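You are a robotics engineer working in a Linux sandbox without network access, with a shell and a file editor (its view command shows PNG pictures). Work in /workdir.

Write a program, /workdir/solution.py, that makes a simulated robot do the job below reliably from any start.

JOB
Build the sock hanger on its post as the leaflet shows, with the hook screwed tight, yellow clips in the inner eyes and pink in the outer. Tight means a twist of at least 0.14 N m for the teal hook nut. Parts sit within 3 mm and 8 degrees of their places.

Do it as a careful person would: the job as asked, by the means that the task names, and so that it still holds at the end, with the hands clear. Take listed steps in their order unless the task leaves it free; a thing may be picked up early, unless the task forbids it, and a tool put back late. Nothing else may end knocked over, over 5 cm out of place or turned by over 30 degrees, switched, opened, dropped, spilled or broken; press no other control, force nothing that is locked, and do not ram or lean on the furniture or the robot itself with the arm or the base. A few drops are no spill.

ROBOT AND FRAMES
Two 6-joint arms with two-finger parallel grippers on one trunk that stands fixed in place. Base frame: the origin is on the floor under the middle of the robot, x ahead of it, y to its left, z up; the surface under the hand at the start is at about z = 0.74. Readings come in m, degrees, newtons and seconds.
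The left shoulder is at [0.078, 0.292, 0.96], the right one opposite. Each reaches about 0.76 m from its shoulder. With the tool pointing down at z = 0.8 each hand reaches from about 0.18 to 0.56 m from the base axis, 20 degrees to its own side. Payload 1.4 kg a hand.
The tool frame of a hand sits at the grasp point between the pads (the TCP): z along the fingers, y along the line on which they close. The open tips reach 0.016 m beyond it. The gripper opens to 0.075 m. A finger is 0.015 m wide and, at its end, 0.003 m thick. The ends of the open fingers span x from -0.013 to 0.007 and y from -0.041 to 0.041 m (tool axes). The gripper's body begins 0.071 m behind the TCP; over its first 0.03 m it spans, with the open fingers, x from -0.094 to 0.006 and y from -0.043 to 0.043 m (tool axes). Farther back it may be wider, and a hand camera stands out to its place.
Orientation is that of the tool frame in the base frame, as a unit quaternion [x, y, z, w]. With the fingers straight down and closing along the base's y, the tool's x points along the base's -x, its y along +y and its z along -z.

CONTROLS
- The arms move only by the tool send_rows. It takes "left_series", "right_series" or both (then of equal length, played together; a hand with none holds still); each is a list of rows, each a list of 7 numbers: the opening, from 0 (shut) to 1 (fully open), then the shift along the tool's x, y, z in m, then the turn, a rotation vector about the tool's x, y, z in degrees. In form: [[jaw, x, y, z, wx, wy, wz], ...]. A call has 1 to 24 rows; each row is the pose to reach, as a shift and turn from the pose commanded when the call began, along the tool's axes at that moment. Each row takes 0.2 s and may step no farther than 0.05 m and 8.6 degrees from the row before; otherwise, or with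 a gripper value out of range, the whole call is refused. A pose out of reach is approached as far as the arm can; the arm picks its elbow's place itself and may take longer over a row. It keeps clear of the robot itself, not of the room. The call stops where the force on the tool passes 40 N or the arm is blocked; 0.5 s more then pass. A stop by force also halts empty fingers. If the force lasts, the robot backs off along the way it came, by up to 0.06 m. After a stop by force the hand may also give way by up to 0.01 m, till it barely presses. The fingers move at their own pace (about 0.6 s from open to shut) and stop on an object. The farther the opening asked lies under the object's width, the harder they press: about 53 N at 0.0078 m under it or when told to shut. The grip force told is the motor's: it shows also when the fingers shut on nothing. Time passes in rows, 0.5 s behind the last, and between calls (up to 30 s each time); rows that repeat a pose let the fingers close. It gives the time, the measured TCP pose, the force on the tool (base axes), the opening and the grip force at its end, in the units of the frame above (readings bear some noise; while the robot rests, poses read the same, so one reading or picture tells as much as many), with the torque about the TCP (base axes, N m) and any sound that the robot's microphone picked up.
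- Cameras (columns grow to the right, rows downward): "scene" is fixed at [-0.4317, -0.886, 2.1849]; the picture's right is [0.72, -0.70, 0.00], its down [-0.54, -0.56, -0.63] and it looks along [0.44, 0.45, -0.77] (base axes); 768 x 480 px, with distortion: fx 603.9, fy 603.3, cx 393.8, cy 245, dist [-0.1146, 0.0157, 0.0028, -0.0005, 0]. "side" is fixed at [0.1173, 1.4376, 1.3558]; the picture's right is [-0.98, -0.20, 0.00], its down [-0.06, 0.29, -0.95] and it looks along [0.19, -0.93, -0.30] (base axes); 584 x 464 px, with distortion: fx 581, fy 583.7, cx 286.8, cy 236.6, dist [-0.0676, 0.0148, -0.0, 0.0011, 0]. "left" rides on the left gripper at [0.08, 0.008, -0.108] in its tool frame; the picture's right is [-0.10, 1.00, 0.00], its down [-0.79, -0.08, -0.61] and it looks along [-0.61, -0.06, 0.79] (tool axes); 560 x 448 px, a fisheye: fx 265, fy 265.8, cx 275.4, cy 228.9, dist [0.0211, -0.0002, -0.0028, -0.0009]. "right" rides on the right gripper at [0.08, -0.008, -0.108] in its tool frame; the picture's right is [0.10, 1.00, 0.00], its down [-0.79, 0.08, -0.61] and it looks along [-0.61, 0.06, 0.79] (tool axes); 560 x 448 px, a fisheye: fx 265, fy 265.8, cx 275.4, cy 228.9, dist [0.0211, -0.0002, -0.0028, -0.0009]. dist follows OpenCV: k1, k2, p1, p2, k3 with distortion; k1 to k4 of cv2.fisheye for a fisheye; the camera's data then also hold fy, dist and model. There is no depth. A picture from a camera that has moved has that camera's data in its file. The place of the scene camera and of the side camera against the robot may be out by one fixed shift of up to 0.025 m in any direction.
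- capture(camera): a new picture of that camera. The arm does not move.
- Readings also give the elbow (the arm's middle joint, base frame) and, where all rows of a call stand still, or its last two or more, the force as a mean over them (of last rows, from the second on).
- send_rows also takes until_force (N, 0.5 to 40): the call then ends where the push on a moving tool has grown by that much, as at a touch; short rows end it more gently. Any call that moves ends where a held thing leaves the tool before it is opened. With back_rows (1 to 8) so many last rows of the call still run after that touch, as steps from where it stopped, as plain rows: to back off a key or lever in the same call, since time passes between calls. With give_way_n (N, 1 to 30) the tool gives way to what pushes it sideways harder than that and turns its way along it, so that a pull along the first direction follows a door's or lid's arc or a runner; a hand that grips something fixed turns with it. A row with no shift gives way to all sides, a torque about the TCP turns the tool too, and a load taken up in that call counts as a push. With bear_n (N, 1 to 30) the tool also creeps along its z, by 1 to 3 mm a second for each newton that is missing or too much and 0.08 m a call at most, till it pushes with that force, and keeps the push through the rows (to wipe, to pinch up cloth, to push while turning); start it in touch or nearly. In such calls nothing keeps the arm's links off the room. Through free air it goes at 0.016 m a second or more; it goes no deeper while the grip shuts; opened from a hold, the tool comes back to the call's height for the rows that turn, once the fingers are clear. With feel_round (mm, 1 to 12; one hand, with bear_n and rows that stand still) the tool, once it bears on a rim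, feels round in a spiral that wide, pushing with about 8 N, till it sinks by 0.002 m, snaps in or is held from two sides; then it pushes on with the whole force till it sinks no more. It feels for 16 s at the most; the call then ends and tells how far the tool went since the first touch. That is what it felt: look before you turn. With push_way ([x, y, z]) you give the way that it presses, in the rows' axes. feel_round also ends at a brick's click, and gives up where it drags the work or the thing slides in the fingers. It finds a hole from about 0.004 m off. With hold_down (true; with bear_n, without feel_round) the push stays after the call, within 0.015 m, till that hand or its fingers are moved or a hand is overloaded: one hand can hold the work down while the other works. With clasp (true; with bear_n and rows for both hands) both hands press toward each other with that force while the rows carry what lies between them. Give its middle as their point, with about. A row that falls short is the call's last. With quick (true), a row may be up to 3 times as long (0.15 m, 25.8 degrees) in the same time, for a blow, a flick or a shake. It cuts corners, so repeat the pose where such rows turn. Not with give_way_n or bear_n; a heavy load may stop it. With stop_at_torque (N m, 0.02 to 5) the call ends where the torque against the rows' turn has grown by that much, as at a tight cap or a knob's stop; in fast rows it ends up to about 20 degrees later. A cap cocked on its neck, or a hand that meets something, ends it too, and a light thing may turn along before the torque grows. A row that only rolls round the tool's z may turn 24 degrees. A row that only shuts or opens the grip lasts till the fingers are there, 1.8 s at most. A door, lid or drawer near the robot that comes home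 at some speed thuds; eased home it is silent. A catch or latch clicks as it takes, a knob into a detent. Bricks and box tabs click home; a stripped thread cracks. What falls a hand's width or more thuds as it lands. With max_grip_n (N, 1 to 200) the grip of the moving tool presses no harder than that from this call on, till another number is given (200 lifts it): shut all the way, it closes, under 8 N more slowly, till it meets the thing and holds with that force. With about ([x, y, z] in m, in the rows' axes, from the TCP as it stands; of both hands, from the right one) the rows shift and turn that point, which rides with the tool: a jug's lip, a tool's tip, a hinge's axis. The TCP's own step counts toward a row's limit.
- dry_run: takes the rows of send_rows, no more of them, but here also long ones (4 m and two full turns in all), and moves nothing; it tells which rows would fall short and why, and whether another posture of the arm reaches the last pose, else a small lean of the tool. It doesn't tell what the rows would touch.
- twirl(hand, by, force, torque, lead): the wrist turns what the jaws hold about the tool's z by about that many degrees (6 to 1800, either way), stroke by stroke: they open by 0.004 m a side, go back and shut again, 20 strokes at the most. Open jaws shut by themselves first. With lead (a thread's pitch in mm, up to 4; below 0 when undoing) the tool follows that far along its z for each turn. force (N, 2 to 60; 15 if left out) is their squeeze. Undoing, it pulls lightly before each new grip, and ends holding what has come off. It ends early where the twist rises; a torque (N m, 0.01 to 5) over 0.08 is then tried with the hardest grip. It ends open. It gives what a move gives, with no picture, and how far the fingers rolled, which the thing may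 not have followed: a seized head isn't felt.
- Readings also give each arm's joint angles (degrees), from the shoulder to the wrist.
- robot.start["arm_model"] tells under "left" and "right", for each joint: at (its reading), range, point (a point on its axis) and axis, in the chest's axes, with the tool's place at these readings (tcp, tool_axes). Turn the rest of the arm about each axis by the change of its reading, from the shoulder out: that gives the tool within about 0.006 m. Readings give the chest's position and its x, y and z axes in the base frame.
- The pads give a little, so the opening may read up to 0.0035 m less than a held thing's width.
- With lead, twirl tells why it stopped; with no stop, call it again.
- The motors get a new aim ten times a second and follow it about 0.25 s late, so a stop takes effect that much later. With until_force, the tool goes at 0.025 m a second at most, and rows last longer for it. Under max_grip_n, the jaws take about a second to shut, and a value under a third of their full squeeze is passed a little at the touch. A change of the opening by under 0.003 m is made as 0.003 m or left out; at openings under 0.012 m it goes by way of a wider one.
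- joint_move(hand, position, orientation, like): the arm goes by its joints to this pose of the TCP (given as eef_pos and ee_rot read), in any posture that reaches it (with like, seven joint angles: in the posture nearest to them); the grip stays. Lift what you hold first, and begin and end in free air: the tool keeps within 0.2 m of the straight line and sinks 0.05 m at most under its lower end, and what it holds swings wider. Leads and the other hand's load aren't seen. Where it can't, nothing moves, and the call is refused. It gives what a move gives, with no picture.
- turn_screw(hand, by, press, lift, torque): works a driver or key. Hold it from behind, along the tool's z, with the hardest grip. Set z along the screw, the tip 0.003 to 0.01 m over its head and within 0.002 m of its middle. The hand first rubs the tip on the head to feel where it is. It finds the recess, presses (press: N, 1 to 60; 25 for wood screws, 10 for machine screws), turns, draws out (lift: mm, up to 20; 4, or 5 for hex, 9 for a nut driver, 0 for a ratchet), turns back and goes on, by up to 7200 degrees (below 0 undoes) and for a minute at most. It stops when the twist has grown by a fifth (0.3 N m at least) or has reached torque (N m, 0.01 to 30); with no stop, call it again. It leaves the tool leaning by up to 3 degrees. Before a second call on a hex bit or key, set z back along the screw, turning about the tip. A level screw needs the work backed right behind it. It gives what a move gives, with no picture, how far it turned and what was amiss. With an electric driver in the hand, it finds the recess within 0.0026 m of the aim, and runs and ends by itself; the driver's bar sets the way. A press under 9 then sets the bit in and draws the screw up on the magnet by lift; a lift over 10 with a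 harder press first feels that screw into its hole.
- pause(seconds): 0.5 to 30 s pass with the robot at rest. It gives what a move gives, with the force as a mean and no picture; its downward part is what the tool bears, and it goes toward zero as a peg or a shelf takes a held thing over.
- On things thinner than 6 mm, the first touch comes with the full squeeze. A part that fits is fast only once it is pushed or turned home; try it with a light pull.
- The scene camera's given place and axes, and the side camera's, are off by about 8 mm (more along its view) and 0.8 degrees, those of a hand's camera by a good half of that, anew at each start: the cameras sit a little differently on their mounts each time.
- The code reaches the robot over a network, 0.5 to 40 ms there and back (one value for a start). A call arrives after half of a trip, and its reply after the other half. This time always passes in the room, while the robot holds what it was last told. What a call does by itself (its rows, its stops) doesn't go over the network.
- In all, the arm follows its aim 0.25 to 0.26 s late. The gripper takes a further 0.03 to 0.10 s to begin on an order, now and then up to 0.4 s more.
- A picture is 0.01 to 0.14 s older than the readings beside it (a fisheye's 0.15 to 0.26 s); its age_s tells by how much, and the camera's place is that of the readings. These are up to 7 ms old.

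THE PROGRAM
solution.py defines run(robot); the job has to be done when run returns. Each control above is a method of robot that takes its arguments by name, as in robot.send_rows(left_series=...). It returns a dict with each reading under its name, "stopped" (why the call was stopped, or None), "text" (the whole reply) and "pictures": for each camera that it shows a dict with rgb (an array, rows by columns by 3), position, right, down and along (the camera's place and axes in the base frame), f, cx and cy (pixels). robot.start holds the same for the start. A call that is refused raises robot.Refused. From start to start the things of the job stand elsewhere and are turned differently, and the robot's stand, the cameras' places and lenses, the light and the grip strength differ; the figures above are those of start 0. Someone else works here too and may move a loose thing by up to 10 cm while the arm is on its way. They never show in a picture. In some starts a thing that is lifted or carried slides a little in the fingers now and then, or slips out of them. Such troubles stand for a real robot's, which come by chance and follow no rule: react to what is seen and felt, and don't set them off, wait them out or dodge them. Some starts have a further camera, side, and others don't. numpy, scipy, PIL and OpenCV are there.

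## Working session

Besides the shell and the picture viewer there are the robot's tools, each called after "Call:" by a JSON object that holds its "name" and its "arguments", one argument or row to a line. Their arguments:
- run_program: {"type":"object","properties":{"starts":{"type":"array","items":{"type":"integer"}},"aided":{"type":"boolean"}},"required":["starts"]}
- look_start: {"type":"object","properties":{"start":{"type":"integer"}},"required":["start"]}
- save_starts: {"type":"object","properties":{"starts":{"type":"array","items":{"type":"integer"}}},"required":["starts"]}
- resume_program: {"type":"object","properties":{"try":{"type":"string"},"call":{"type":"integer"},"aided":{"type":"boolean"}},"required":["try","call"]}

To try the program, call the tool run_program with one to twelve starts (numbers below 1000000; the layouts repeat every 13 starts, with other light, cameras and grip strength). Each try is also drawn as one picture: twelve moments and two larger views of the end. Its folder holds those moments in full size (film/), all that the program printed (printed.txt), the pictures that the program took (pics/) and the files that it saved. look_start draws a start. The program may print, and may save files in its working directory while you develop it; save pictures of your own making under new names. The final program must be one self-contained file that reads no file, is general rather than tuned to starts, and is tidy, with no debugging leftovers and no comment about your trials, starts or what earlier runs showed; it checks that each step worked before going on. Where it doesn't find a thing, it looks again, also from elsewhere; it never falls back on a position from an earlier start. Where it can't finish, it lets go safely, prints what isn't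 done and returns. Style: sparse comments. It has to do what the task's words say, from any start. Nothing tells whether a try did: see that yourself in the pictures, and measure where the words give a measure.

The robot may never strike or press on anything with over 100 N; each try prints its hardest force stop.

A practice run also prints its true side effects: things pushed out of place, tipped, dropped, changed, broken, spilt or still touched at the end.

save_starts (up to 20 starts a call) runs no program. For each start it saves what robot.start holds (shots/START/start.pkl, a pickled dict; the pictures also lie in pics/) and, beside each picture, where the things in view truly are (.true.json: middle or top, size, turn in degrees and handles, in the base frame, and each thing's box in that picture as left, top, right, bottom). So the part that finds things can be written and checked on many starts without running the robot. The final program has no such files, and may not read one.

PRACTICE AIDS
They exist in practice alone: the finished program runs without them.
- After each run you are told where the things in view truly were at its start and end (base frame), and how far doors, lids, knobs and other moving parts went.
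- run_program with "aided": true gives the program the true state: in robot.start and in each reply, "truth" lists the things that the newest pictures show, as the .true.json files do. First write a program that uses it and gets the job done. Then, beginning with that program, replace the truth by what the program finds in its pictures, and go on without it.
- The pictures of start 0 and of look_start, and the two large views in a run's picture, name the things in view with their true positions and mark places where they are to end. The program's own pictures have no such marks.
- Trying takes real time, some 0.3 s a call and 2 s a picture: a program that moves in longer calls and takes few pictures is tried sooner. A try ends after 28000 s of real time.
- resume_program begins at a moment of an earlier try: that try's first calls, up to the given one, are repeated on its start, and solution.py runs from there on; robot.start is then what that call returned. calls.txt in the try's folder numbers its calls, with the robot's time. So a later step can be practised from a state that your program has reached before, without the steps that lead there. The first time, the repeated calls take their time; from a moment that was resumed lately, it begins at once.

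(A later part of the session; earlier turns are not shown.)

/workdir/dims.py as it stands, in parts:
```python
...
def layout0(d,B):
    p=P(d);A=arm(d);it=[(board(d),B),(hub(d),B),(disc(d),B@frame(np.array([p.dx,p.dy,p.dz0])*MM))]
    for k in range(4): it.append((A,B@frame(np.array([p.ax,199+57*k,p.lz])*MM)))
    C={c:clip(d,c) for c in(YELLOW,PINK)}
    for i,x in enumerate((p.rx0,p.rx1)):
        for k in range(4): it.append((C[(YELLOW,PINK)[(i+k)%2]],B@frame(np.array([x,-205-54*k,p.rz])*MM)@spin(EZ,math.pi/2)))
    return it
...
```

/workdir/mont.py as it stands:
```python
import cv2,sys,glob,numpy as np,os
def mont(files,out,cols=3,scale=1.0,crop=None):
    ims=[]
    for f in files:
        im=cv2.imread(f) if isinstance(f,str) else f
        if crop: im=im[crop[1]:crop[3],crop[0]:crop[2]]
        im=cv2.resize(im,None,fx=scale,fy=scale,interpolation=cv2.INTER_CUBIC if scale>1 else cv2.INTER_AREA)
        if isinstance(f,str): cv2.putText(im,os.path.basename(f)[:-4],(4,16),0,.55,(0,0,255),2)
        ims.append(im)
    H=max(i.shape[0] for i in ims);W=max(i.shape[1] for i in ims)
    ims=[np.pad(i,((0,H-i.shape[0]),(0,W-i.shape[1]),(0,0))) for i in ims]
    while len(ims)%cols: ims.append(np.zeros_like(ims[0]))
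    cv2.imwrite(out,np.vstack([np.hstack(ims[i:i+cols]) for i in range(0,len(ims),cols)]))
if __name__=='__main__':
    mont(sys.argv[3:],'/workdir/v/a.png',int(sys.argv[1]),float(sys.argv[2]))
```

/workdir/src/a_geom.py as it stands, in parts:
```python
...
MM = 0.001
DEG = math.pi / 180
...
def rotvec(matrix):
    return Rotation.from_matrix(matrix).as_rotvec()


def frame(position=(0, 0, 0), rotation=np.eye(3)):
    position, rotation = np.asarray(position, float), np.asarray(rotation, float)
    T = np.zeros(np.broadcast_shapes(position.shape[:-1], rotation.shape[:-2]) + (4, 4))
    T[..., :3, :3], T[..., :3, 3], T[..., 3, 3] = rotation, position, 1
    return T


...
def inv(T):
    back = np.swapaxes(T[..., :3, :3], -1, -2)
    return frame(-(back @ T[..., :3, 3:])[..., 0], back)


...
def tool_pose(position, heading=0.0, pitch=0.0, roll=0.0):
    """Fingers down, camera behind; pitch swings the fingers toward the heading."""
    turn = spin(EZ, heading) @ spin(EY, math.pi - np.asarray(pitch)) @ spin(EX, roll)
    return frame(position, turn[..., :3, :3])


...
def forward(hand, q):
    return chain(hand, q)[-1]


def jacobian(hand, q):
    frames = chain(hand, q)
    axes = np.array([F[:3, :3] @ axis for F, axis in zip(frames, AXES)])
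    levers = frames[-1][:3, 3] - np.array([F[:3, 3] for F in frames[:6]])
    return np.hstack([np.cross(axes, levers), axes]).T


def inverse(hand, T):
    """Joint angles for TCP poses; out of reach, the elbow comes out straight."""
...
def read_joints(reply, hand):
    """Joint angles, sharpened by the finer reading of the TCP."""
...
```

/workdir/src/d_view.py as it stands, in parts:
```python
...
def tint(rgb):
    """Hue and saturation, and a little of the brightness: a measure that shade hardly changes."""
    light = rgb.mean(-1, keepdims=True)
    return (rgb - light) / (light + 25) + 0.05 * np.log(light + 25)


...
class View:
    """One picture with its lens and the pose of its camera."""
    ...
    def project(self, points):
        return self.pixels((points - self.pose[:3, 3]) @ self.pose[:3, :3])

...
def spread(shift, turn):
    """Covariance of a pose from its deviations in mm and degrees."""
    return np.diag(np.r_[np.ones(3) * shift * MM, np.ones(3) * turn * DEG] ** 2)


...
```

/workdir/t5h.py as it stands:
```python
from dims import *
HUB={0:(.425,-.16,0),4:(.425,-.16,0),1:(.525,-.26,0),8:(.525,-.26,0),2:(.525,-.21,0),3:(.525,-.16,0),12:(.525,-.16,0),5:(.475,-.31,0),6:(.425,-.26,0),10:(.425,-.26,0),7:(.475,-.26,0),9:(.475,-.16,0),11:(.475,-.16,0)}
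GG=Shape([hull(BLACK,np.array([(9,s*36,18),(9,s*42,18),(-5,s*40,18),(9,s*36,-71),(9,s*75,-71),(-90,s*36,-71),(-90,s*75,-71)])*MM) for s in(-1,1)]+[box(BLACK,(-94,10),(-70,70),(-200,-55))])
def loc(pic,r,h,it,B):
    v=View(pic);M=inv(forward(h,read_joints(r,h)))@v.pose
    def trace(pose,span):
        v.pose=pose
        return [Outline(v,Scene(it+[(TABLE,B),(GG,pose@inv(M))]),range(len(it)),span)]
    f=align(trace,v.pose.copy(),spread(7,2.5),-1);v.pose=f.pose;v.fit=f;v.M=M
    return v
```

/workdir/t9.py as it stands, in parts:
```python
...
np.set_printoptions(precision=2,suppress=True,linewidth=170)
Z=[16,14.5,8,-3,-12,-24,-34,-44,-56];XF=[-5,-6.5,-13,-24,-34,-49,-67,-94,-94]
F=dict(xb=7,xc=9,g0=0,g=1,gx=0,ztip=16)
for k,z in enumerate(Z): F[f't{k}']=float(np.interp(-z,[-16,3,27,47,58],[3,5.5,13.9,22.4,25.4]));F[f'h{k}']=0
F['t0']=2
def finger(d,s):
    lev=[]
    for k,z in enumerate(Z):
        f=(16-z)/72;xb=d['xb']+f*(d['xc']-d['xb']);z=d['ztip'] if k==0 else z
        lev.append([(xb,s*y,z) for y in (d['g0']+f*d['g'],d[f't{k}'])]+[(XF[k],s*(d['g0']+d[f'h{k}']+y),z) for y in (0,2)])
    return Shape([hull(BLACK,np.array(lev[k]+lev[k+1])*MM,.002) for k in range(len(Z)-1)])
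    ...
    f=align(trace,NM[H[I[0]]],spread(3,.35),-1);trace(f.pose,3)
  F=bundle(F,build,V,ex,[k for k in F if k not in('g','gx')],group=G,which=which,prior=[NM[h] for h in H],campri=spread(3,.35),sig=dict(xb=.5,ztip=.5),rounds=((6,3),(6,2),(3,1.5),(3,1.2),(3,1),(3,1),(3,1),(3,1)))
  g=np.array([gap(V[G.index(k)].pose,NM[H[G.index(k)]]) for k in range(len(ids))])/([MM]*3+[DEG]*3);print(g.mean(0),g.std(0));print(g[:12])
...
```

View /workdir/v/a.png

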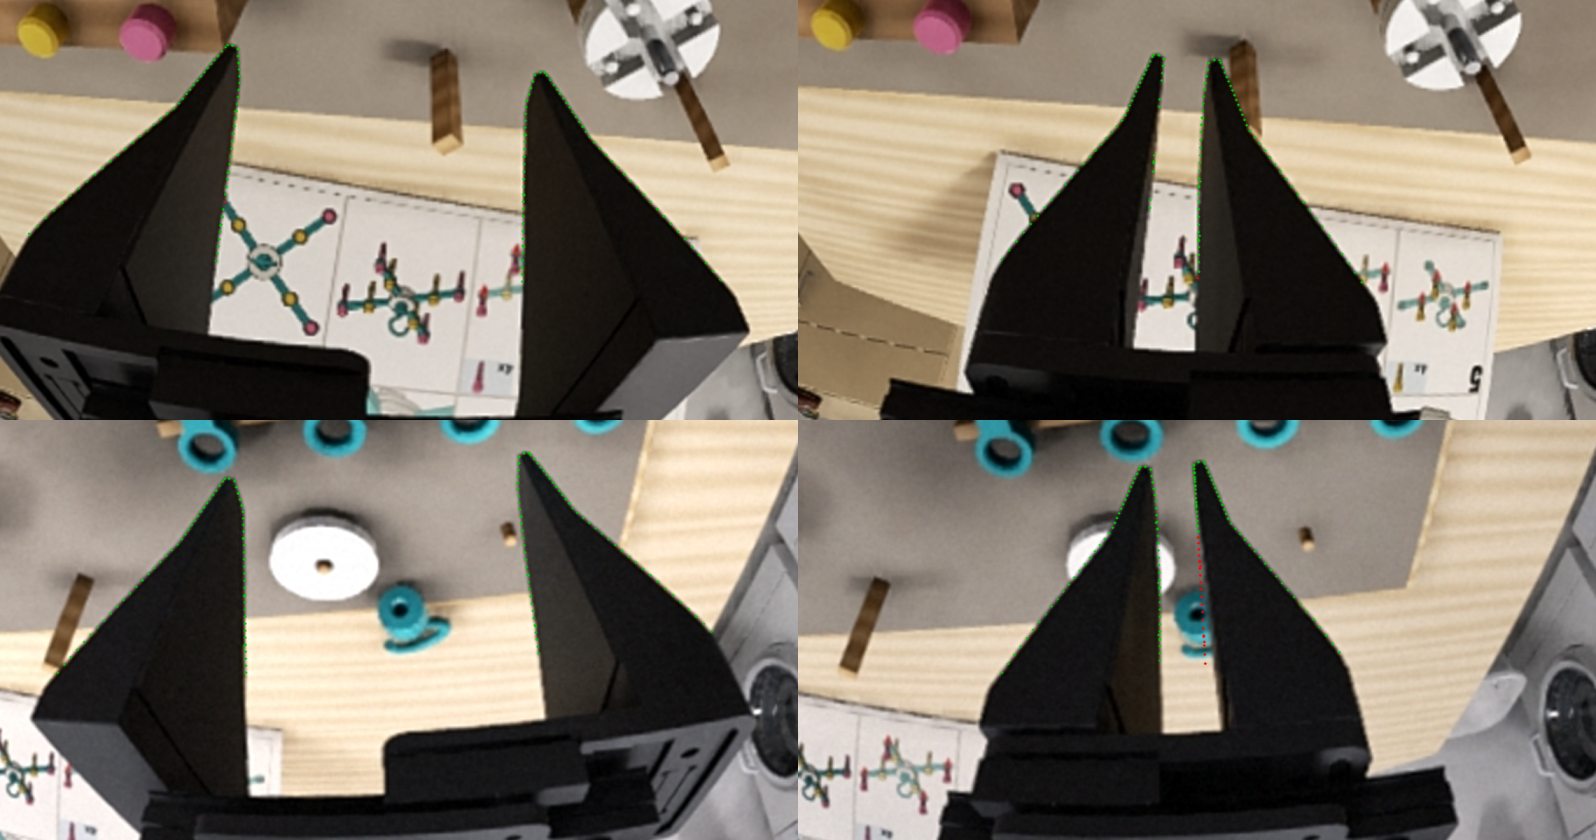

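```bash
cd /workdir; python3 - <<'E'
s=open('t9.py').read()
s=s.replace("Z=[16,14.5,8,-3,-12,-24,-34,-44,-56];XF=[-5,-6.5,-13,-24,-34,-49,-67,-94,-94]","Z=[16,8,-2,-11,-23,-34,-44,-56];XF=[-3,-11,-21,-31,-47,-67,-90,-90]")
s=s.replace("F['t0']=2","F['t0']=2.5;F['g']=4;F['xc']=7\nfor k,x in enumerate(XF): F[f'x{k}']=x")
s=s.replace("[(XF[k],s*","[(d[f'x{k}'],s*").replace("not in('g','gx')","not in('gx','xb','ztip')").replace("sig=dict(xb=.5,ztip=.5)","sig={f'x{k}':1 for k in range(9)}").replace("spread(3,.35),sig","spread(3,.35)*.5,sig")
s=s.replace("(d['g0']+f*d['g'],","(d['g0']+max(0,(-z)/56)*d['g'],")
open('t9.py','w').write(s)
E
python3 t9.py | tail -15 | head -6; python3 - <<'E'
import pickle,glob,cv2,numpy as np,sys
sys.path.insert(0,'/workdir')
from t5h import *
from mont import mont
import json
ims=[]
for s in (1,4,5,6,9,12):
    L=pickle.load(open(f'runs/006_start{s}/log.pkl','rb'));B=frame(HUB[s]);it=layout0(D,B)
    tr=[t for t in json.load(open(f'shots/{s}/pics/000_scene.true.json')) if 'nut' in t['name']] if 0 else None
    for l in L:
        if l['tag']=='nut':
            v=View(l['pics']['left']);t=tint(v.rgb);m=((t[...,0]<.0)&(t[...,1]>.3)).astype(np.uint8)
            import re
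            txt=open('v/all.txt').read().split(f'== start {s} ')[1];c=np.array(eval(re.search(r'nut (\[.*?\])',txt).group(1)))
            v=loc(l['pics']['left'],l['r'],'left',it,B);p=v.project(c).astype(int)
            im=np.pad(v.rgb[...,::-1].astype(np.uint8),((60,60),(60,60),(0,0)))[p[1]:p[1]+120,p[0]:p[0]+120]
            if im.shape[:2]==(120,120): ims.append(im)
mont(ims[:15],'v/a.png',5,3)
E
```

```text
rms 0.240 n 12679 of 12934 [ 0.  0.  0.  0.  0.  0.  0. -0.  0.]
xc=7.65 g0=0.25 g=3.40 t0=2.77 h0=0.06 t1=4.25 h1=-0.33 t2=5.96 h2=-0.07 t3=7.42 h3=0.46 t4=12.16 h4=1.83 t5=16.70 h5=1.05 t6=20.80 h6=0.00(5.0) t7=25.35 h7=2.70(3.0) x0=-3.91(0.3) x1=-9.35 x2=-18.68 x3=-26.34 x4=-40.38(0.5) x5=-67.05(1.0) x6=-90.00(1.0) x7=-90.00(1.0)
[ 0.28 -0.12  0.11 -0.14 -0.02  0.01] [3.19 2.66 3.66 0.2  0.21 0.21]
[[-3.23  1.25  4.37  0.03  0.31 -0.24]
 [ 2.11  0.6  -6.08  0.17  0.17  0.04]
 [-3.7   2.61 -2.38 -0.06 -0.12  0.06]
```

View /workdir/v/a.png

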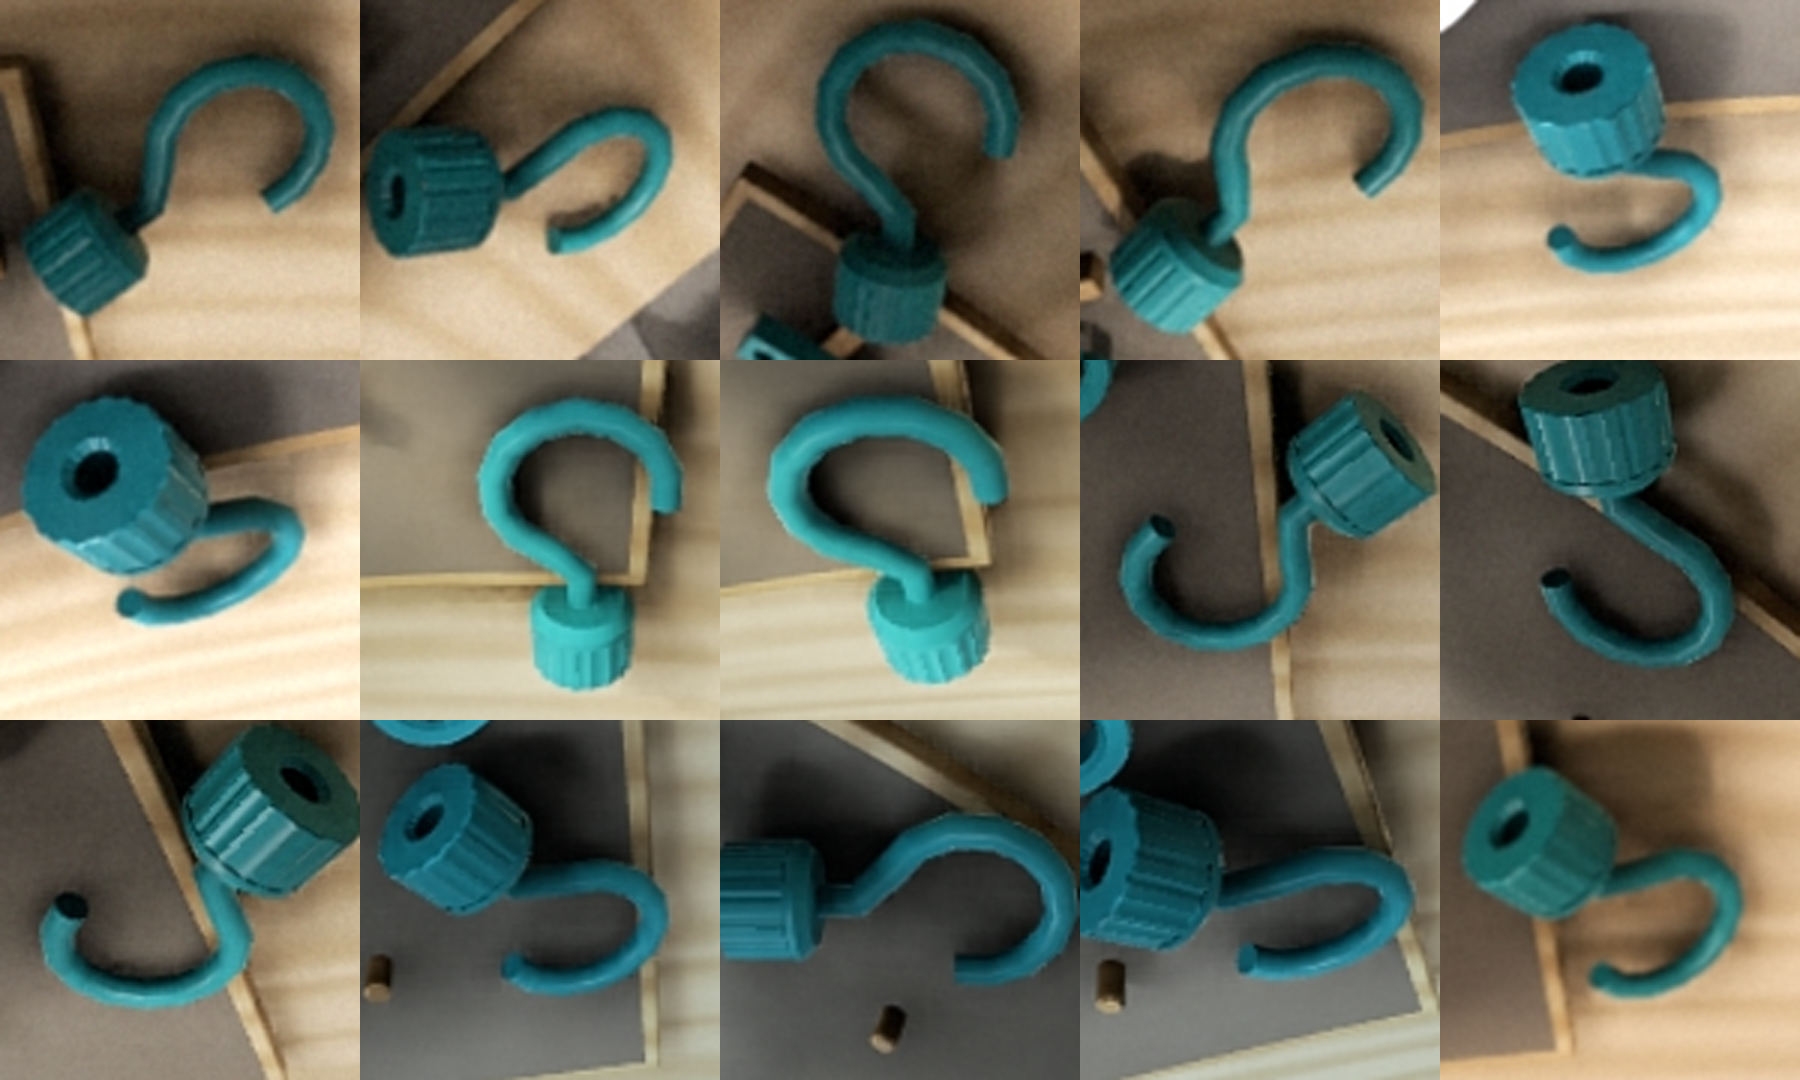

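```bash
cd /workdir
cat > solution.py <<'E'
import sys; sys.path.insert(0,'/workdir/src')
from a_geom import *
import pickle,time
def run(robot):
    LOG=[];h='right';rng=np.random.default_rng(1)
    st=dict(cmd=read_joints(robot.start,h));st['q']=st['cmd']
    def send(cs,tag,want=None,jaw=0.1,**kw):
        T0=inv(forward(h,st['cmd']));rows=[]
        for c in cs:
            D=T0@forward(h,c);rows.append([jaw]+list(D[:3,3])+list(rotvec(D[:3,:3])/DEG))
        r=robot.send_rows(right_series=rows,**kw);q=read_joints(r,h)
        LOG.append(dict(tag=tag,c0=st['cmd'],q0=st['q'],cs=np.array(cs),q=q,want=want,r={k:v for k,v in r.items() if k!='pictures'}))
        st['cmd']=cs[-1];st['q']=q;return r
    def go(T):
        q=inverse(h,T);n=int(np.ceil(abs(q-st['cmd']).max()/DEG/3))+1
        send([st['cmd']+(q-st['cmd'])*k/n for k in range(1,n+1)],'go')
    lag=np.radians([.2,.8,.5,.65,.5,.35])
    for T in (tool_pose([.45,-.2,.93],.6,.3),tool_pose([.36,-.3,.93],-.7,.1)):
        go(T);home=inverse(h,T)
        for i in range(24):
            d=rng.choice([-1,1],6)*rng.choice([.05,.1,.2,.4,.8],6)*DEG;want=st['q']+d
            send([want+lag*np.sign(d)]*1,'step',want)
        for i in range(14):
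            want=home+rng.normal(0,.2,6)*DEG;s=np.array([1,1,1,-1,1,1])
            send([want-s*(lag+.8*DEG)]*2+[want+s*lag],'back',want)
        for i in range(14):
            want=home+rng.normal(0,.2,6)*DEG;s=np.array([1,1,1,-1,1,1])
            send([want-s*(lag+.8*DEG)]*2+[want+s*(lag-k*.2*DEG) for k in(4,3,2,1,0)],'slow',want)
        for i in range(12):
            want=home+rng.normal(0,.4,6)*DEG
            send([want+(-1)**k*lag*a for k,a in enumerate((2.6,2.4,2.2,2,1.8,1.6,1.4,1.2,1,0))],'dither',want)
    pickle.dump(LOG,open('log.pkl','wb'))
    go(tool_pose([.40,-.03,.93],.4,.3));go(tool_pose([.40,-.03,.81],.4,.3))
    def down(z0,z1,n,tag,**kw):
        r=send([inverse(h,tool_pose([.40,-.03,z0+(z1-z0)*k/n],.4,.3)) for k in range(1,n+1)],tag,**kw);print(r['text'][:900])
    down(.81,.73,16,'touch',until_force=6)
    for i in range(2): print(send([st['cmd']]*3,'still')['right_mean force'],st['q']/DEG)
    print(send([st['cmd']]*3,'bear',bear_n=10)['text'][:900])
    pickle.dump(LOG,open('log.pkl','wb'))
    robot.send_rows(right_series=[[.1,0,0,-.03,0,0,0]]*2)
E
```

```text
(no output)
```

Call:
{"name": "run_program", "arguments": {
  "starts": [7,10]
}}

```text
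start 7: the program crashed; ended at 66 s after 54 calls; force stops 0; side effects: none; picture: runs/007_start7/film.png
truly, at the start (base frame, m): teal hanger arm middle [0.4, 0.11, 0.764], turned 0.0 degrees; yellow sock clip middle [0.38, -0.465, 0.794], turned -90.0 degrees; pink sock clip middle [0.38, -0.519, 0.794], turned -90.0 degrees; teal hanger arm middle [0.4, 0.053, 0.764], turned 0.0 degrees; yellow sock clip middle [0.38, -0.573, 0.794], turned -90.0 degrees; pink sock clip middle [0.38, -0.627, 0.794], turned -90.0 degrees; teal hanger arm middle [0.4, -0.004, 0.764], turned 0.0 degrees; yellow sock clip middle [0.49, -0.519, 0.794], turned -90.0 degrees; pink sock clip middle [0.49, -0.465, 0.794], turned -90.0 degrees; teal hanger arm middle [0.4, -0.061, 0.764], turned 0.0 degrees; yellow sock clip middle [0.49, -0.627, 0.794], turned -90.0 degrees; pink sock clip middle [0.49, -0.573, 0.794], turned -90.0 degrees; white clamp disc middle [0.54, -0.025, 0.761], turned -90.0 degrees; teal hook nut middle [0.513, 0.127, 0.759], turned -33.0 degrees; hanger hub middle [0.475, -0.26, 0.82], turned -90.0 degrees; brown work board middle [0.455, -0.26, 0.778], turned -90.0 degrees
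truly, at the end (base frame, m): teal hanger arm middle [0.4, 0.11, 0.764], turned 0.0 degrees; yellow sock clip middle [0.38, -0.465, 0.794], turned -90.0 degrees; pink sock clip middle [0.38, -0.519, 0.794], turned -90.0 degrees; teal hanger arm middle [0.4, 0.053, 0.764], turned 0.0 degrees; yellow sock clip middle [0.38, -0.573, 0.794], turned -90.0 degrees; pink sock clip middle [0.38, -0.627, 0.794], turned -90.0 degrees; teal hanger arm middle [0.4, -0.004, 0.764], turned 0.0 degrees; yellow sock clip middle [0.49, -0.519, 0.794], turned -90.0 degrees; pink sock clip middle [0.49, -0.465, 0.794], turned -90.0 degrees; teal hanger arm middle [0.4, -0.061, 0.764], turned 0.0 degrees; yellow sock clip middle [0.49, -0.627, 0.794], turned -90.0 degrees; pink sock clip middle [0.49, -0.573, 0.794], turned -90.0 degrees; white clamp disc middle [0.54, -0.025, 0.761], turned -90.0 degrees; teal hook nut middle [0.513, 0.127, 0.759], turned -33.0 degrees; hanger hub middle [0.475, -0.26, 0.82], turned -90.0 degrees; brown work board middle [0.455, -0.26, 0.778], turned -90.0 degrees
Traceback (most recent call last):
  File "solution.py", line 31, in run
    send([want+(-1)**k*lag*a for k,a in enumerate((2.6,2.4,2.2,2,1.8,1.6,1.4,1.2,1,0))],'dither',want)
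    ~~~~^^^^^^^^^^^^^^^^^^^^^^^^^^^^^^^^^^^^^^^^^^^^^^^^^^^^^^^^^^^^^^^^^^^^^^^^^^^^^^^^^^^^^^^^^^^^^^
  File "solution.py", line 11, in send
    r=robot.send_rows(right_series=rows,**kw);q=read_joints(r,h)
Refused: row 2 steps farther than a row can; nothing moved

start 10: the program crashed; ended at 65 s after 54 calls; force stops 0; side effects: none; picture: runs/007_start10/film.png
truly, at the start (base frame, m): teal hanger arm middle [0.35, 0.11, 0.764], turned 0.0 degrees; yellow sock clip middle [0.33, -0.465, 0.794], turned -90.0 degrees; pink sock clip middle [0.33, -0.519, 0.794], turned -90.0 degrees; teal hanger arm middle [0.35, 0.053, 0.764], turned 0.0 degrees; yellow sock clip middle [0.33, -0.573, 0.794], turned -90.0 degrees; pink sock clip middle [0.33, -0.627, 0.794], turned -90.0 degrees; teal hanger arm middle [0.35, -0.004, 0.764], turned 0.0 degrees; yellow sock clip middle [0.44, -0.519, 0.794], turned -90.0 degrees; pink sock clip middle [0.44, -0.465, 0.794], turned -90.0 degrees; teal hanger arm middle [0.35, -0.061, 0.764], turned 0.0 degrees; yellow sock clip middle [0.44, -0.627, 0.794], turned -90.0 degrees; pink sock clip middle [0.44, -0.573, 0.794], turned -90.0 degrees; white clamp disc middle [0.49, -0.025, 0.761], turned -90.0 degrees; teal hook nut middle [0.375, 0.162, 0.754], turned -31.0 degrees; hanger hub middle [0.425, -0.26, 0.82], turned -90.0 degrees; brown work board middle [0.405, -0.26, 0.778], turned -90.0 degrees
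truly, at the end (base frame, m): teal hanger arm middle [0.35, 0.11, 0.764], turned 0.0 degrees; yellow sock clip middle [0.33, -0.465, 0.794], turned -90.0 degrees; pink sock clip middle [0.33, -0.519, 0.794], turned -90.0 degrees; teal hanger arm middle [0.35, 0.053, 0.764], turned 0.0 degrees; yellow sock clip middle [0.33, -0.573, 0.794], turned -90.0 degrees; pink sock clip middle [0.33, -0.627, 0.794], turned -90.0 degrees; teal hanger arm middle [0.35, -0.004, 0.764], turned 0.0 degrees; yellow sock clip middle [0.44, -0.519, 0.794], turned -90.0 degrees; pink sock clip middle [0.44, -0.465, 0.794], turned -90.0 degrees; teal hanger arm middle [0.35, -0.061, 0.764], turned 0.0 degrees; yellow sock clip middle [0.44, -0.627, 0.794], turned -90.0 degrees; pink sock clip middle [0.44, -0.573, 0.794], turned -90.0 degrees; white clamp disc middle [0.49, -0.025, 0.761], turned -90.0 degrees; teal hook nut middle [0.375, 0.162, 0.754], turned -31.0 degrees; hanger hub middle [0.425, -0.26, 0.82], turned -90.0 degrees; brown work board middle [0.405, -0.26, 0.778], turned -90.0 degrees
Traceback (most recent call last):
  File "solution.py", line 31, in run
    send([want+(-1)**k*lag*a for k,a in enumerate((2.6,2.4,2.2,2,1.8,1.6,1.4,1.2,1,0))],'dither',want)
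    ~~~~^^^^^^^^^^^^^^^^^^^^^^^^^^^^^^^^^^^^^^^^^^^^^^^^^^^^^^^^^^^^^^^^^^^^^^^^^^^^^^^^^^^^^^^^^^^^^^
  File "solution.py", line 11, in send
    r=robot.send_rows(right_series=rows,**kw);q=read_joints(r,h)
Refused: row 2 steps farther than a row can; nothing moved
```

```bash
cd /workdir; sed -i 's/(2.6,2.4,2.2,2,1.8,1.6,1.4,1.2,1,0)/(1.6,1.7,1.6,1.5,1.4,1.3,1.2,1.1,1,0)/' solution.py
```

```text
(no output)
```

Call:
{"name": "run_program", "arguments": {
  "starts": [7,10]
}}

```text
start 7: the program ran to its end; ended at 207 s after 137 calls; force stops 0; side effects: none; picture: runs/008_start7/film.png
truly, at the start (base frame, m): teal hanger arm middle [0.4, 0.11, 0.764], turned 0.0 degrees; yellow sock clip middle [0.38, -0.465, 0.794], turned -90.0 degrees; pink sock clip middle [0.38, -0.519, 0.794], turned -90.0 degrees; teal hanger arm middle [0.4, 0.053, 0.764], turned 0.0 degrees; yellow sock clip middle [0.38, -0.573, 0.794], turned -90.0 degrees; pink sock clip middle [0.38, -0.627, 0.794], turned -90.0 degrees; teal hanger arm middle [0.4, -0.004, 0.764], turned 0.0 degrees; yellow sock clip middle [0.49, -0.519, 0.794], turned -90.0 degrees; pink sock clip middle [0.49, -0.465, 0.794], turned -90.0 degrees; teal hanger arm middle [0.4, -0.061, 0.764], turned 0.0 degrees; yellow sock clip middle [0.49, -0.627, 0.794], turned -90.0 degrees; pink sock clip middle [0.49, -0.573, 0.794], turned -90.0 degrees; white clamp disc middle [0.54, -0.025, 0.761], turned -90.0 degrees; teal hook nut middle [0.513, 0.127, 0.759], turned -33.0 degrees; hanger hub middle [0.475, -0.26, 0.82], turned -90.0 degrees; brown work board middle [0.455, -0.26, 0.778], turned -90.0 degrees
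truly, at the end (base frame, m): teal hanger arm middle [0.4, 0.11, 0.764], turned 0.0 degrees; yellow sock clip middle [0.38, -0.465, 0.794], turned -90.0 degrees; pink sock clip middle [0.38, -0.519, 0.794], turned -90.0 degrees; teal hanger arm middle [0.4, 0.053, 0.764], turned 0.0 degrees; yellow sock clip middle [0.38, -0.573, 0.794], turned -90.0 degrees; pink sock clip middle [0.38, -0.627, 0.794], turned -90.0 degrees; teal hanger arm middle [0.4, -0.004, 0.764], turned 0.0 degrees; yellow sock clip middle [0.49, -0.519, 0.794], turned -90.0 degrees; pink sock clip middle [0.49, -0.465, 0.794], turned -90.0 degrees; teal hanger arm middle [0.399, -0.062, 0.764], turned 0.0 degrees; yellow sock clip middle [0.49, -0.627, 0.794], turned -90.0 degrees; pink sock clip middle [0.49, -0.573, 0.794], turned -90.0 degrees; white clamp disc middle [0.54, -0.025, 0.761], turned -90.0 degrees; teal hook nut middle [0.513, 0.127, 0.759], turned -33.0 degrees; hanger hub middle [0.475, -0.26, 0.82], turned -90.0 degrees; brown work board middle [0.455, -0.26, 0.778], turned -90.0 degrees
t: 202.9
left_eef_pos: [0.2617, 0.0861, 1.0257]
left_ee_rot: [0.003, 1.0, -0.002, 0.009]
left_contact_force: [0.4, -0.3, -0.7]
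left_torque: [0.01, -0.01, 0.01]
left_width: 0.075
left_grip_force: 0.0
left_joint angles: [41.3, 12.0, 0.0, 80.7, 86.5, 90.5, 41.0]
left_elbow: [0.1161, 0.2509, 1.218]
right_eef_pos: [0.4013, -0.0279, 0.7711]
right_ee_rot: [-0.191, 0.97, 0.036, 0.147]
right_contact_force: [-0.6, 0.9, -0.5]
right_torque: [-0.02, 0.02, 0.0]
right_width: 0.007
right_grip_force: 0.1
right_joint angles: [38.6, 42.4, 0.0, 95.5, 25.1, 94.1, 15.7]
right_elbow: [0.2151, -0.1771, 1.1549]
right joints allow a turn about the tool's z of: [100.0, -140.0]
chest position: [-0.0002, -0.0, 0.96]
chest axes: [[1.0, 0.0, 0.0], [0.0, 1.0, 0.0], [0.0, 0.0, 1.0]]
stopped in row 12 (right hand): the force on the tool changed by as much as was asked; the commanded pose now lies on the row's line, as fa
[-0.1, -0.05, 0.28] [38.57145325 42.34888893 95.52155063 25.13854307  4.11090221 15.6950973 ]
[-0.16, 0.07, 0.69] [38.57142125 42.36285765 95.51997627 25.13159297  4.11091381 15.69549139]
t: 206.3
left_eef_pos: [0.2617, 0.0861, 1.0257]
left_ee_rot: [0.003, 1.0, -0.002, 0.009]
left_contact_force: [0.4, 0.8, 0.4]
left_mean force: [-0.33, -0.2, -0.02]
left_torque: [-0.01, -0.01, -0.02]
left_width: 0.075
left_grip_force: 0.1
left_joint angles: [41.3, 12.0, 0.0, 80.7, 86.5, 90.5, 41.0]
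left_elbow: [0.1161, 0.2509, 1.218]
right_eef_pos: [0.4016, -0.028, 0.7698]
right_ee_rot: [-0.191, 0.97, 0.036, 0.148]
right_contact_force: [-4.5, -4.0, 6.5]
right_mean force: [-4.16, -2.85, 4.44]
right_torque: [-0.01, 0.01, -0.02]
right_width: 0.007
right_grip_force: 0.0
right_joint angles: [38.5, 42.6, 0.0, 95.5, 24.9, 94.1, 15.7]
right_elbow: [0.215, -0.1761, 1.154]
right joints allow a turn about the tool's z of: [100.0, -140.0]
chest position: [-0.0003, -0.0, 0.96]
chest axes: [[1.0, 0.0, 0.0001], [0.0, 1.0, 0.0], [-0.0001, 0.0, 1.0]]

start 10: the program ran to its end; ended at 202 s after 137 calls; force stops 0; side effects: none; picture: runs/008_start10/film.png
truly, at the start (base frame, m): teal hanger arm middle [0.35, 0.11, 0.764], turned 0.0 degrees; yellow sock clip middle [0.33, -0.465, 0.794], turned -90.0 degrees; pink sock clip middle [0.33, -0.519, 0.794], turned -90.0 degrees; teal hanger arm middle [0.35, 0.053, 0.764], turned 0.0 degrees; yellow sock clip middle [0.33, -0.573, 0.794], turned -90.0 degrees; pink sock clip middle [0.33, -0.627, 0.794], turned -90.0 degrees; teal hanger arm middle [0.35, -0.004, 0.764], turned 0.0 degrees; yellow sock clip middle [0.44, -0.519, 0.794], turned -90.0 degrees; pink sock clip middle [0.44, -0.465, 0.794], turned -90.0 degrees; teal hanger arm middle [0.35, -0.061, 0.764], turned 0.0 degrees; yellow sock clip middle [0.44, -0.627, 0.794], turned -90.0 degrees; pink sock clip middle [0.44, -0.573, 0.794], turned -90.0 degrees; white clamp disc middle [0.49, -0.025, 0.761], turned -90.0 degrees; teal hook nut middle [0.375, 0.162, 0.754], turned -31.0 degrees; hanger hub middle [0.425, -0.26, 0.82], turned -90.0 degrees; brown work board middle [0.405, -0.26, 0.778], turned -90.0 degrees
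truly, at the end (base frame, m): teal hanger arm middle [0.35, 0.11, 0.764], turned 0.0 degrees; yellow sock clip middle [0.33, -0.465, 0.794], turned -90.0 degrees; pink sock clip middle [0.33, -0.519, 0.794], turned -90.0 degrees; teal hanger arm middle [0.35, 0.053, 0.764], turned 0.0 degrees; yellow sock clip middle [0.33, -0.573, 0.794], turned -90.0 degrees; pink sock clip middle [0.33, -0.627, 0.794], turned -90.0 degrees; teal hanger arm middle [0.35, -0.004, 0.764], turned 0.0 degrees; yellow sock clip middle [0.44, -0.519, 0.794], turned -90.0 degrees; pink sock clip middle [0.44, -0.465, 0.794], turned -90.0 degrees; teal hanger arm middle [0.35, -0.061, 0.764], turned 0.0 degrees; yellow sock clip middle [0.44, -0.627, 0.794], turned -90.0 degrees; pink sock clip middle [0.44, -0.573, 0.794], turned -90.0 degrees; white clamp disc middle [0.49, -0.025, 0.761], turned -90.0 degrees; teal hook nut middle [0.375, 0.161, 0.754], turned -31.0 degrees; hanger hub middle [0.425, -0.26, 0.82], turned -90.0 degrees; brown work board middle [0.405, -0.26, 0.778], turned -90.0 degrees
t: 198.0
left_eef_pos: [0.2611, 0.0883, 1.0256]
left_ee_rot: [0.002, 1.0, -0.001, 0.009]
left_contact_force: [0.3, 0.2, 0.0]
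left_torque: [0.01, 0.03, -0.02]
left_width: 0.0751
left_grip_force: 0.0
left_joint angles: [41.1, 11.6, 0.0, 81.2, 86.4, 90.5, 40.9]
left_elbow: [0.1151, 0.2521, 1.219]
right_eef_pos: [0.4025, -0.0275, 0.7771]
right_ee_rot: [-0.194, 0.969, 0.037, 0.15]
right_contact_force: [0.7, 0.3, 1.0]
right_torque: [0.01, 0.04, 0.01]
right_width: 0.0075
right_grip_force: 0.0
right_joint angles: [38.5, 41.6, 0.0, 95.3, 25.7, 94.1, 15.3]
right_elbow: [0.2131, -0.1781, 1.1571]
right joints allow a turn about the tool's z of: [100.0, -140.0]
chest position: [0.0002, -0.0, 0.9599]
chest axes: [[1.0, 0.0, 0.0], [0.0, 1.0, 0.0], [0.0, 0.0, 1.0]]
stopped in row 12 (right hand): the force on the tool changed by as much as was asked; the commanded pose now lies on the row's line, as far
[0.38, 0.02, 0.31] [38.53227592 41.58006422 95.32183502 25.72636408  4.08774157 15.30172043]
[0.18, 0.1, 0.08] [38.5390631  41.57561668 95.32953759 25.73460714  4.08516521 15.30194339]
t: 201.3
left_eef_pos: [0.2611, 0.0883, 1.0256]
left_ee_rot: [0.002, 1.0, -0.001, 0.009]
left_contact_force: [0.1, -1.2, 0.8]
left_mean force: [-0.06, -0.03, 0.12]
left_torque: [-0.02, 0.01, 0.0]
left_width: 0.0751
left_grip_force: 0.1
left_joint angles: [41.1, 11.6, 0.0, 81.2, 86.4, 90.5, 40.9]
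left_elbow: [0.1151, 0.2521, 1.219]
right_eef_pos: [0.4032, -0.0273, 0.7763]
right_ee_rot: [-0.193, 0.969, 0.037, 0.151]
right_contact_force: [-4.6, -4.3, 7.1]
right_mean force: [-4.01, -2.96, 4.32]
right_torque: [0.07, 0.02, -0.04]
right_width: 0.0075
right_grip_force: 0.0
right_joint angles: [38.5, 41.8, 0.0, 95.2, 25.6, 94.1, 15.3]
right_elbow: [0.2131, -0.1781, 1.1571]
right joints allow a turn about the tool's z of: [100.0, -140.0]
chest position: [0.0001, -0.0, 0.9599]
chest axes: [[1.0, 0.0, 0.0002], [0.0, 1.0, 0.0], [-0.0002, 0.0, 1.0]]
```

```bash
cd /workdir; cat > t10.py <<'E'
import sys; sys.path.insert(0,'/workdir/src')
from a_geom import *
import pickle
np.set_printoptions(precision=2,suppress=True,linewidth=170)
for s in (7,10):
    L=pickle.load(open(f'runs/008_start{s}/log.pkl','rb'))
    if s==7: print(L[-4]['r']['stopped'],'|',L[-1]['r']['text'][900:], list(L[-1]['r']))
    for half in (0,1):
      for tag in ('back','slow','dither'):
        X=[l for l in L[half*65:half*65+65] if l['tag']==tag]
        e=np.array([l['q']-l['want'] for l in X])/DEG
        p=np.array([forward('right',l['q'])[:3,3]-forward('right',l['want'])[:3,3] for l in X])/MM
        print(s,half,tag,'mean',e.mean(0),'sd',e.std(0),'tip sd',p.std(0))
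    A=np.array([jacobian('right',l['q']).T@np.r_[l['r']['right_contact_force'],l['r']['right_torque']] for l in L[:130]]);lagv=np.array([l['cs'][-1]-l['q'] for l in L[:130]])
    for j in range(6):
        k=np.polyfit(lagv[:,j],-A[:,j],1);print('kp',j,k,(np.polyval(k,lagv[:,j])+A[:,j]).std())
import matplotlib;matplotlib.use('Agg');import matplotlib.pyplot as plt
f,ax=plt.subplots(2,3,figsize=(15,8))
for s in (7,10):
    L=pickle.load(open(f'runs/008_start{s}/log.pkl','rb'));X=[l for l in L if l['tag']=='step']
    for j in range(6):
        for hh in (0,1):
          ax.flat[j].plot([(l['cs'][-1]-l['q0'])[j]/DEG for l in X[24*hh:24*hh+24]],[(l['q']-l['q0'])[j]/DEG for l in X[24*hh:24*hh+24]],'.');ax.flat[j].grid(True)
plt.tight_layout();plt.savefig('v/a.png',dpi=80)
E
python3 t10.py
```

```text
stopped in row 12 (right hand): the force on the tool changed by as much as was asked; the commanded pose now lies on the row's line, as far along as the tool got |  ['stopped', 'text', 't', 'left_eef_pos', 'left_ee_rot', 'left_contact_force', 'left_mean force', 'left_torque', 'left_width', 'left_grip_force', 'left_joint angles', 'left_elbow', 'right_eef_pos', 'right_ee_rot', 'right_contact_force', 'right_mean force', 'right_torque', 'right_width', 'right_grip_force', 'right_joint angles', 'right_elbow', "right joints allow a turn about the tool's z of", 'chest position', 'chest axes']
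7 0 back mean [-0.12 -0.04  0.06 -0.27  0.02 -0.02] sd [0.11 0.15 0.25 0.19 0.19 0.13] tip sd [0.67 0.57 1.25]
7 0 slow mean [-0.06 -0.06  0.28 -0.21 -0.06 -0.01] sd [0.08 0.12 0.18 0.11 0.16 0.11] tip sd [0.44 0.24 0.7 ]
7 0 dither mean [-0.01  0.1   0.18  0.17  0.05  0.04] sd [0.13 0.13 0.18 0.14 0.09 0.07] tip sd [0.66 0.83 0.53]
7 1 back mean [-0.04 -0.07  0.06 -0.21  0.07  0.  ] sd [0.11 0.17 0.19 0.17 0.14 0.12] tip sd [0.42 0.45 0.59]
7 1 slow mean [-0.08  0.19  0.02 -0.02 -0.08 -0.1 ] sd [0.1  0.08 0.12 0.08 0.15 0.12] tip sd [0.39 0.36 0.51]
7 1 dither mean [-0.05  0.07  0.12  0.13  0.03 -0.04] sd [0.09 0.11 0.14 0.11 0.09 0.09] tip sd [0.54 0.5  0.51]
kp 0 [25.11 -0.01] 0.2121305875350284
kp 1 [17.01 -0.01] 0.32940650986782477
kp 2 [43.67 -0.11] 0.6200905440732459
kp 3 [-2.45 -0.14] 0.4826528980655577
kp 4 [ 1.09 -0.02] 0.1130178649407864
kp 5 [4.99 0.01] 0.0584597600660278
10 0 back mean [-0.18 -0.08 -0.07 -0.34  0.06 -0.03] sd [0.09 0.15 0.17 0.18 0.14 0.09] tip sd [0.41 0.47 1.06]
10 0 slow mean [-0.09  0.07  0.1  -0.27 -0.11 -0.06] sd [0.07 0.16 0.19 0.19 0.12 0.12] tip sd [0.36 0.38 0.72]
10 0 dither mean [-0.03  0.18 -0.01  0.22  0.06 -0.  ] sd [0.11 0.07 0.19 0.16 0.09 0.1 ] tip sd [0.78 0.76 0.81]
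10 1 back mean [-0.09  0.01  0.03 -0.37  0.09  0.01] sd [0.1  0.2  0.18 0.2  0.12 0.14] tip sd [0.55 0.4  1.  ]
10 1 slow mean [-0.05  0.13  0.15 -0.36 -0.13 -0.05] sd [0.06 0.11 0.14 0.13 0.1  0.14] tip sd [0.25 0.27 0.37]
10 1 dither mean [-0.02  0.07  0.11  0.05 -0.01 -0.04] sd [0.11 0.1  0.11 0.11 0.09 0.09] tip sd [0.48 0.59 0.5 ]
kp 0 [26.79 -0.01] 0.21249449462793812
kp 1 [18.84 -0.03] 0.39456114749933724
kp 2 [41.55 -0.13] 0.6893575597460072
kp 3 [20.69 -0.04] 0.48341072949777364
kp 4 [ 1.77 -0.03] 0.10811290288397517
kp 5 [4.41 0.  ] 0.057121829968449916Traceback (most recent call last):
  File "/workdir/t10.py", line 17, in <module>
    import matplotlib;matplotlib.use('Agg');import matplotlib.pyplot as plt
    ^^^^^^^^^^^^^^^^^
ModuleNotFoundError: No module named 'matplotlib'
```

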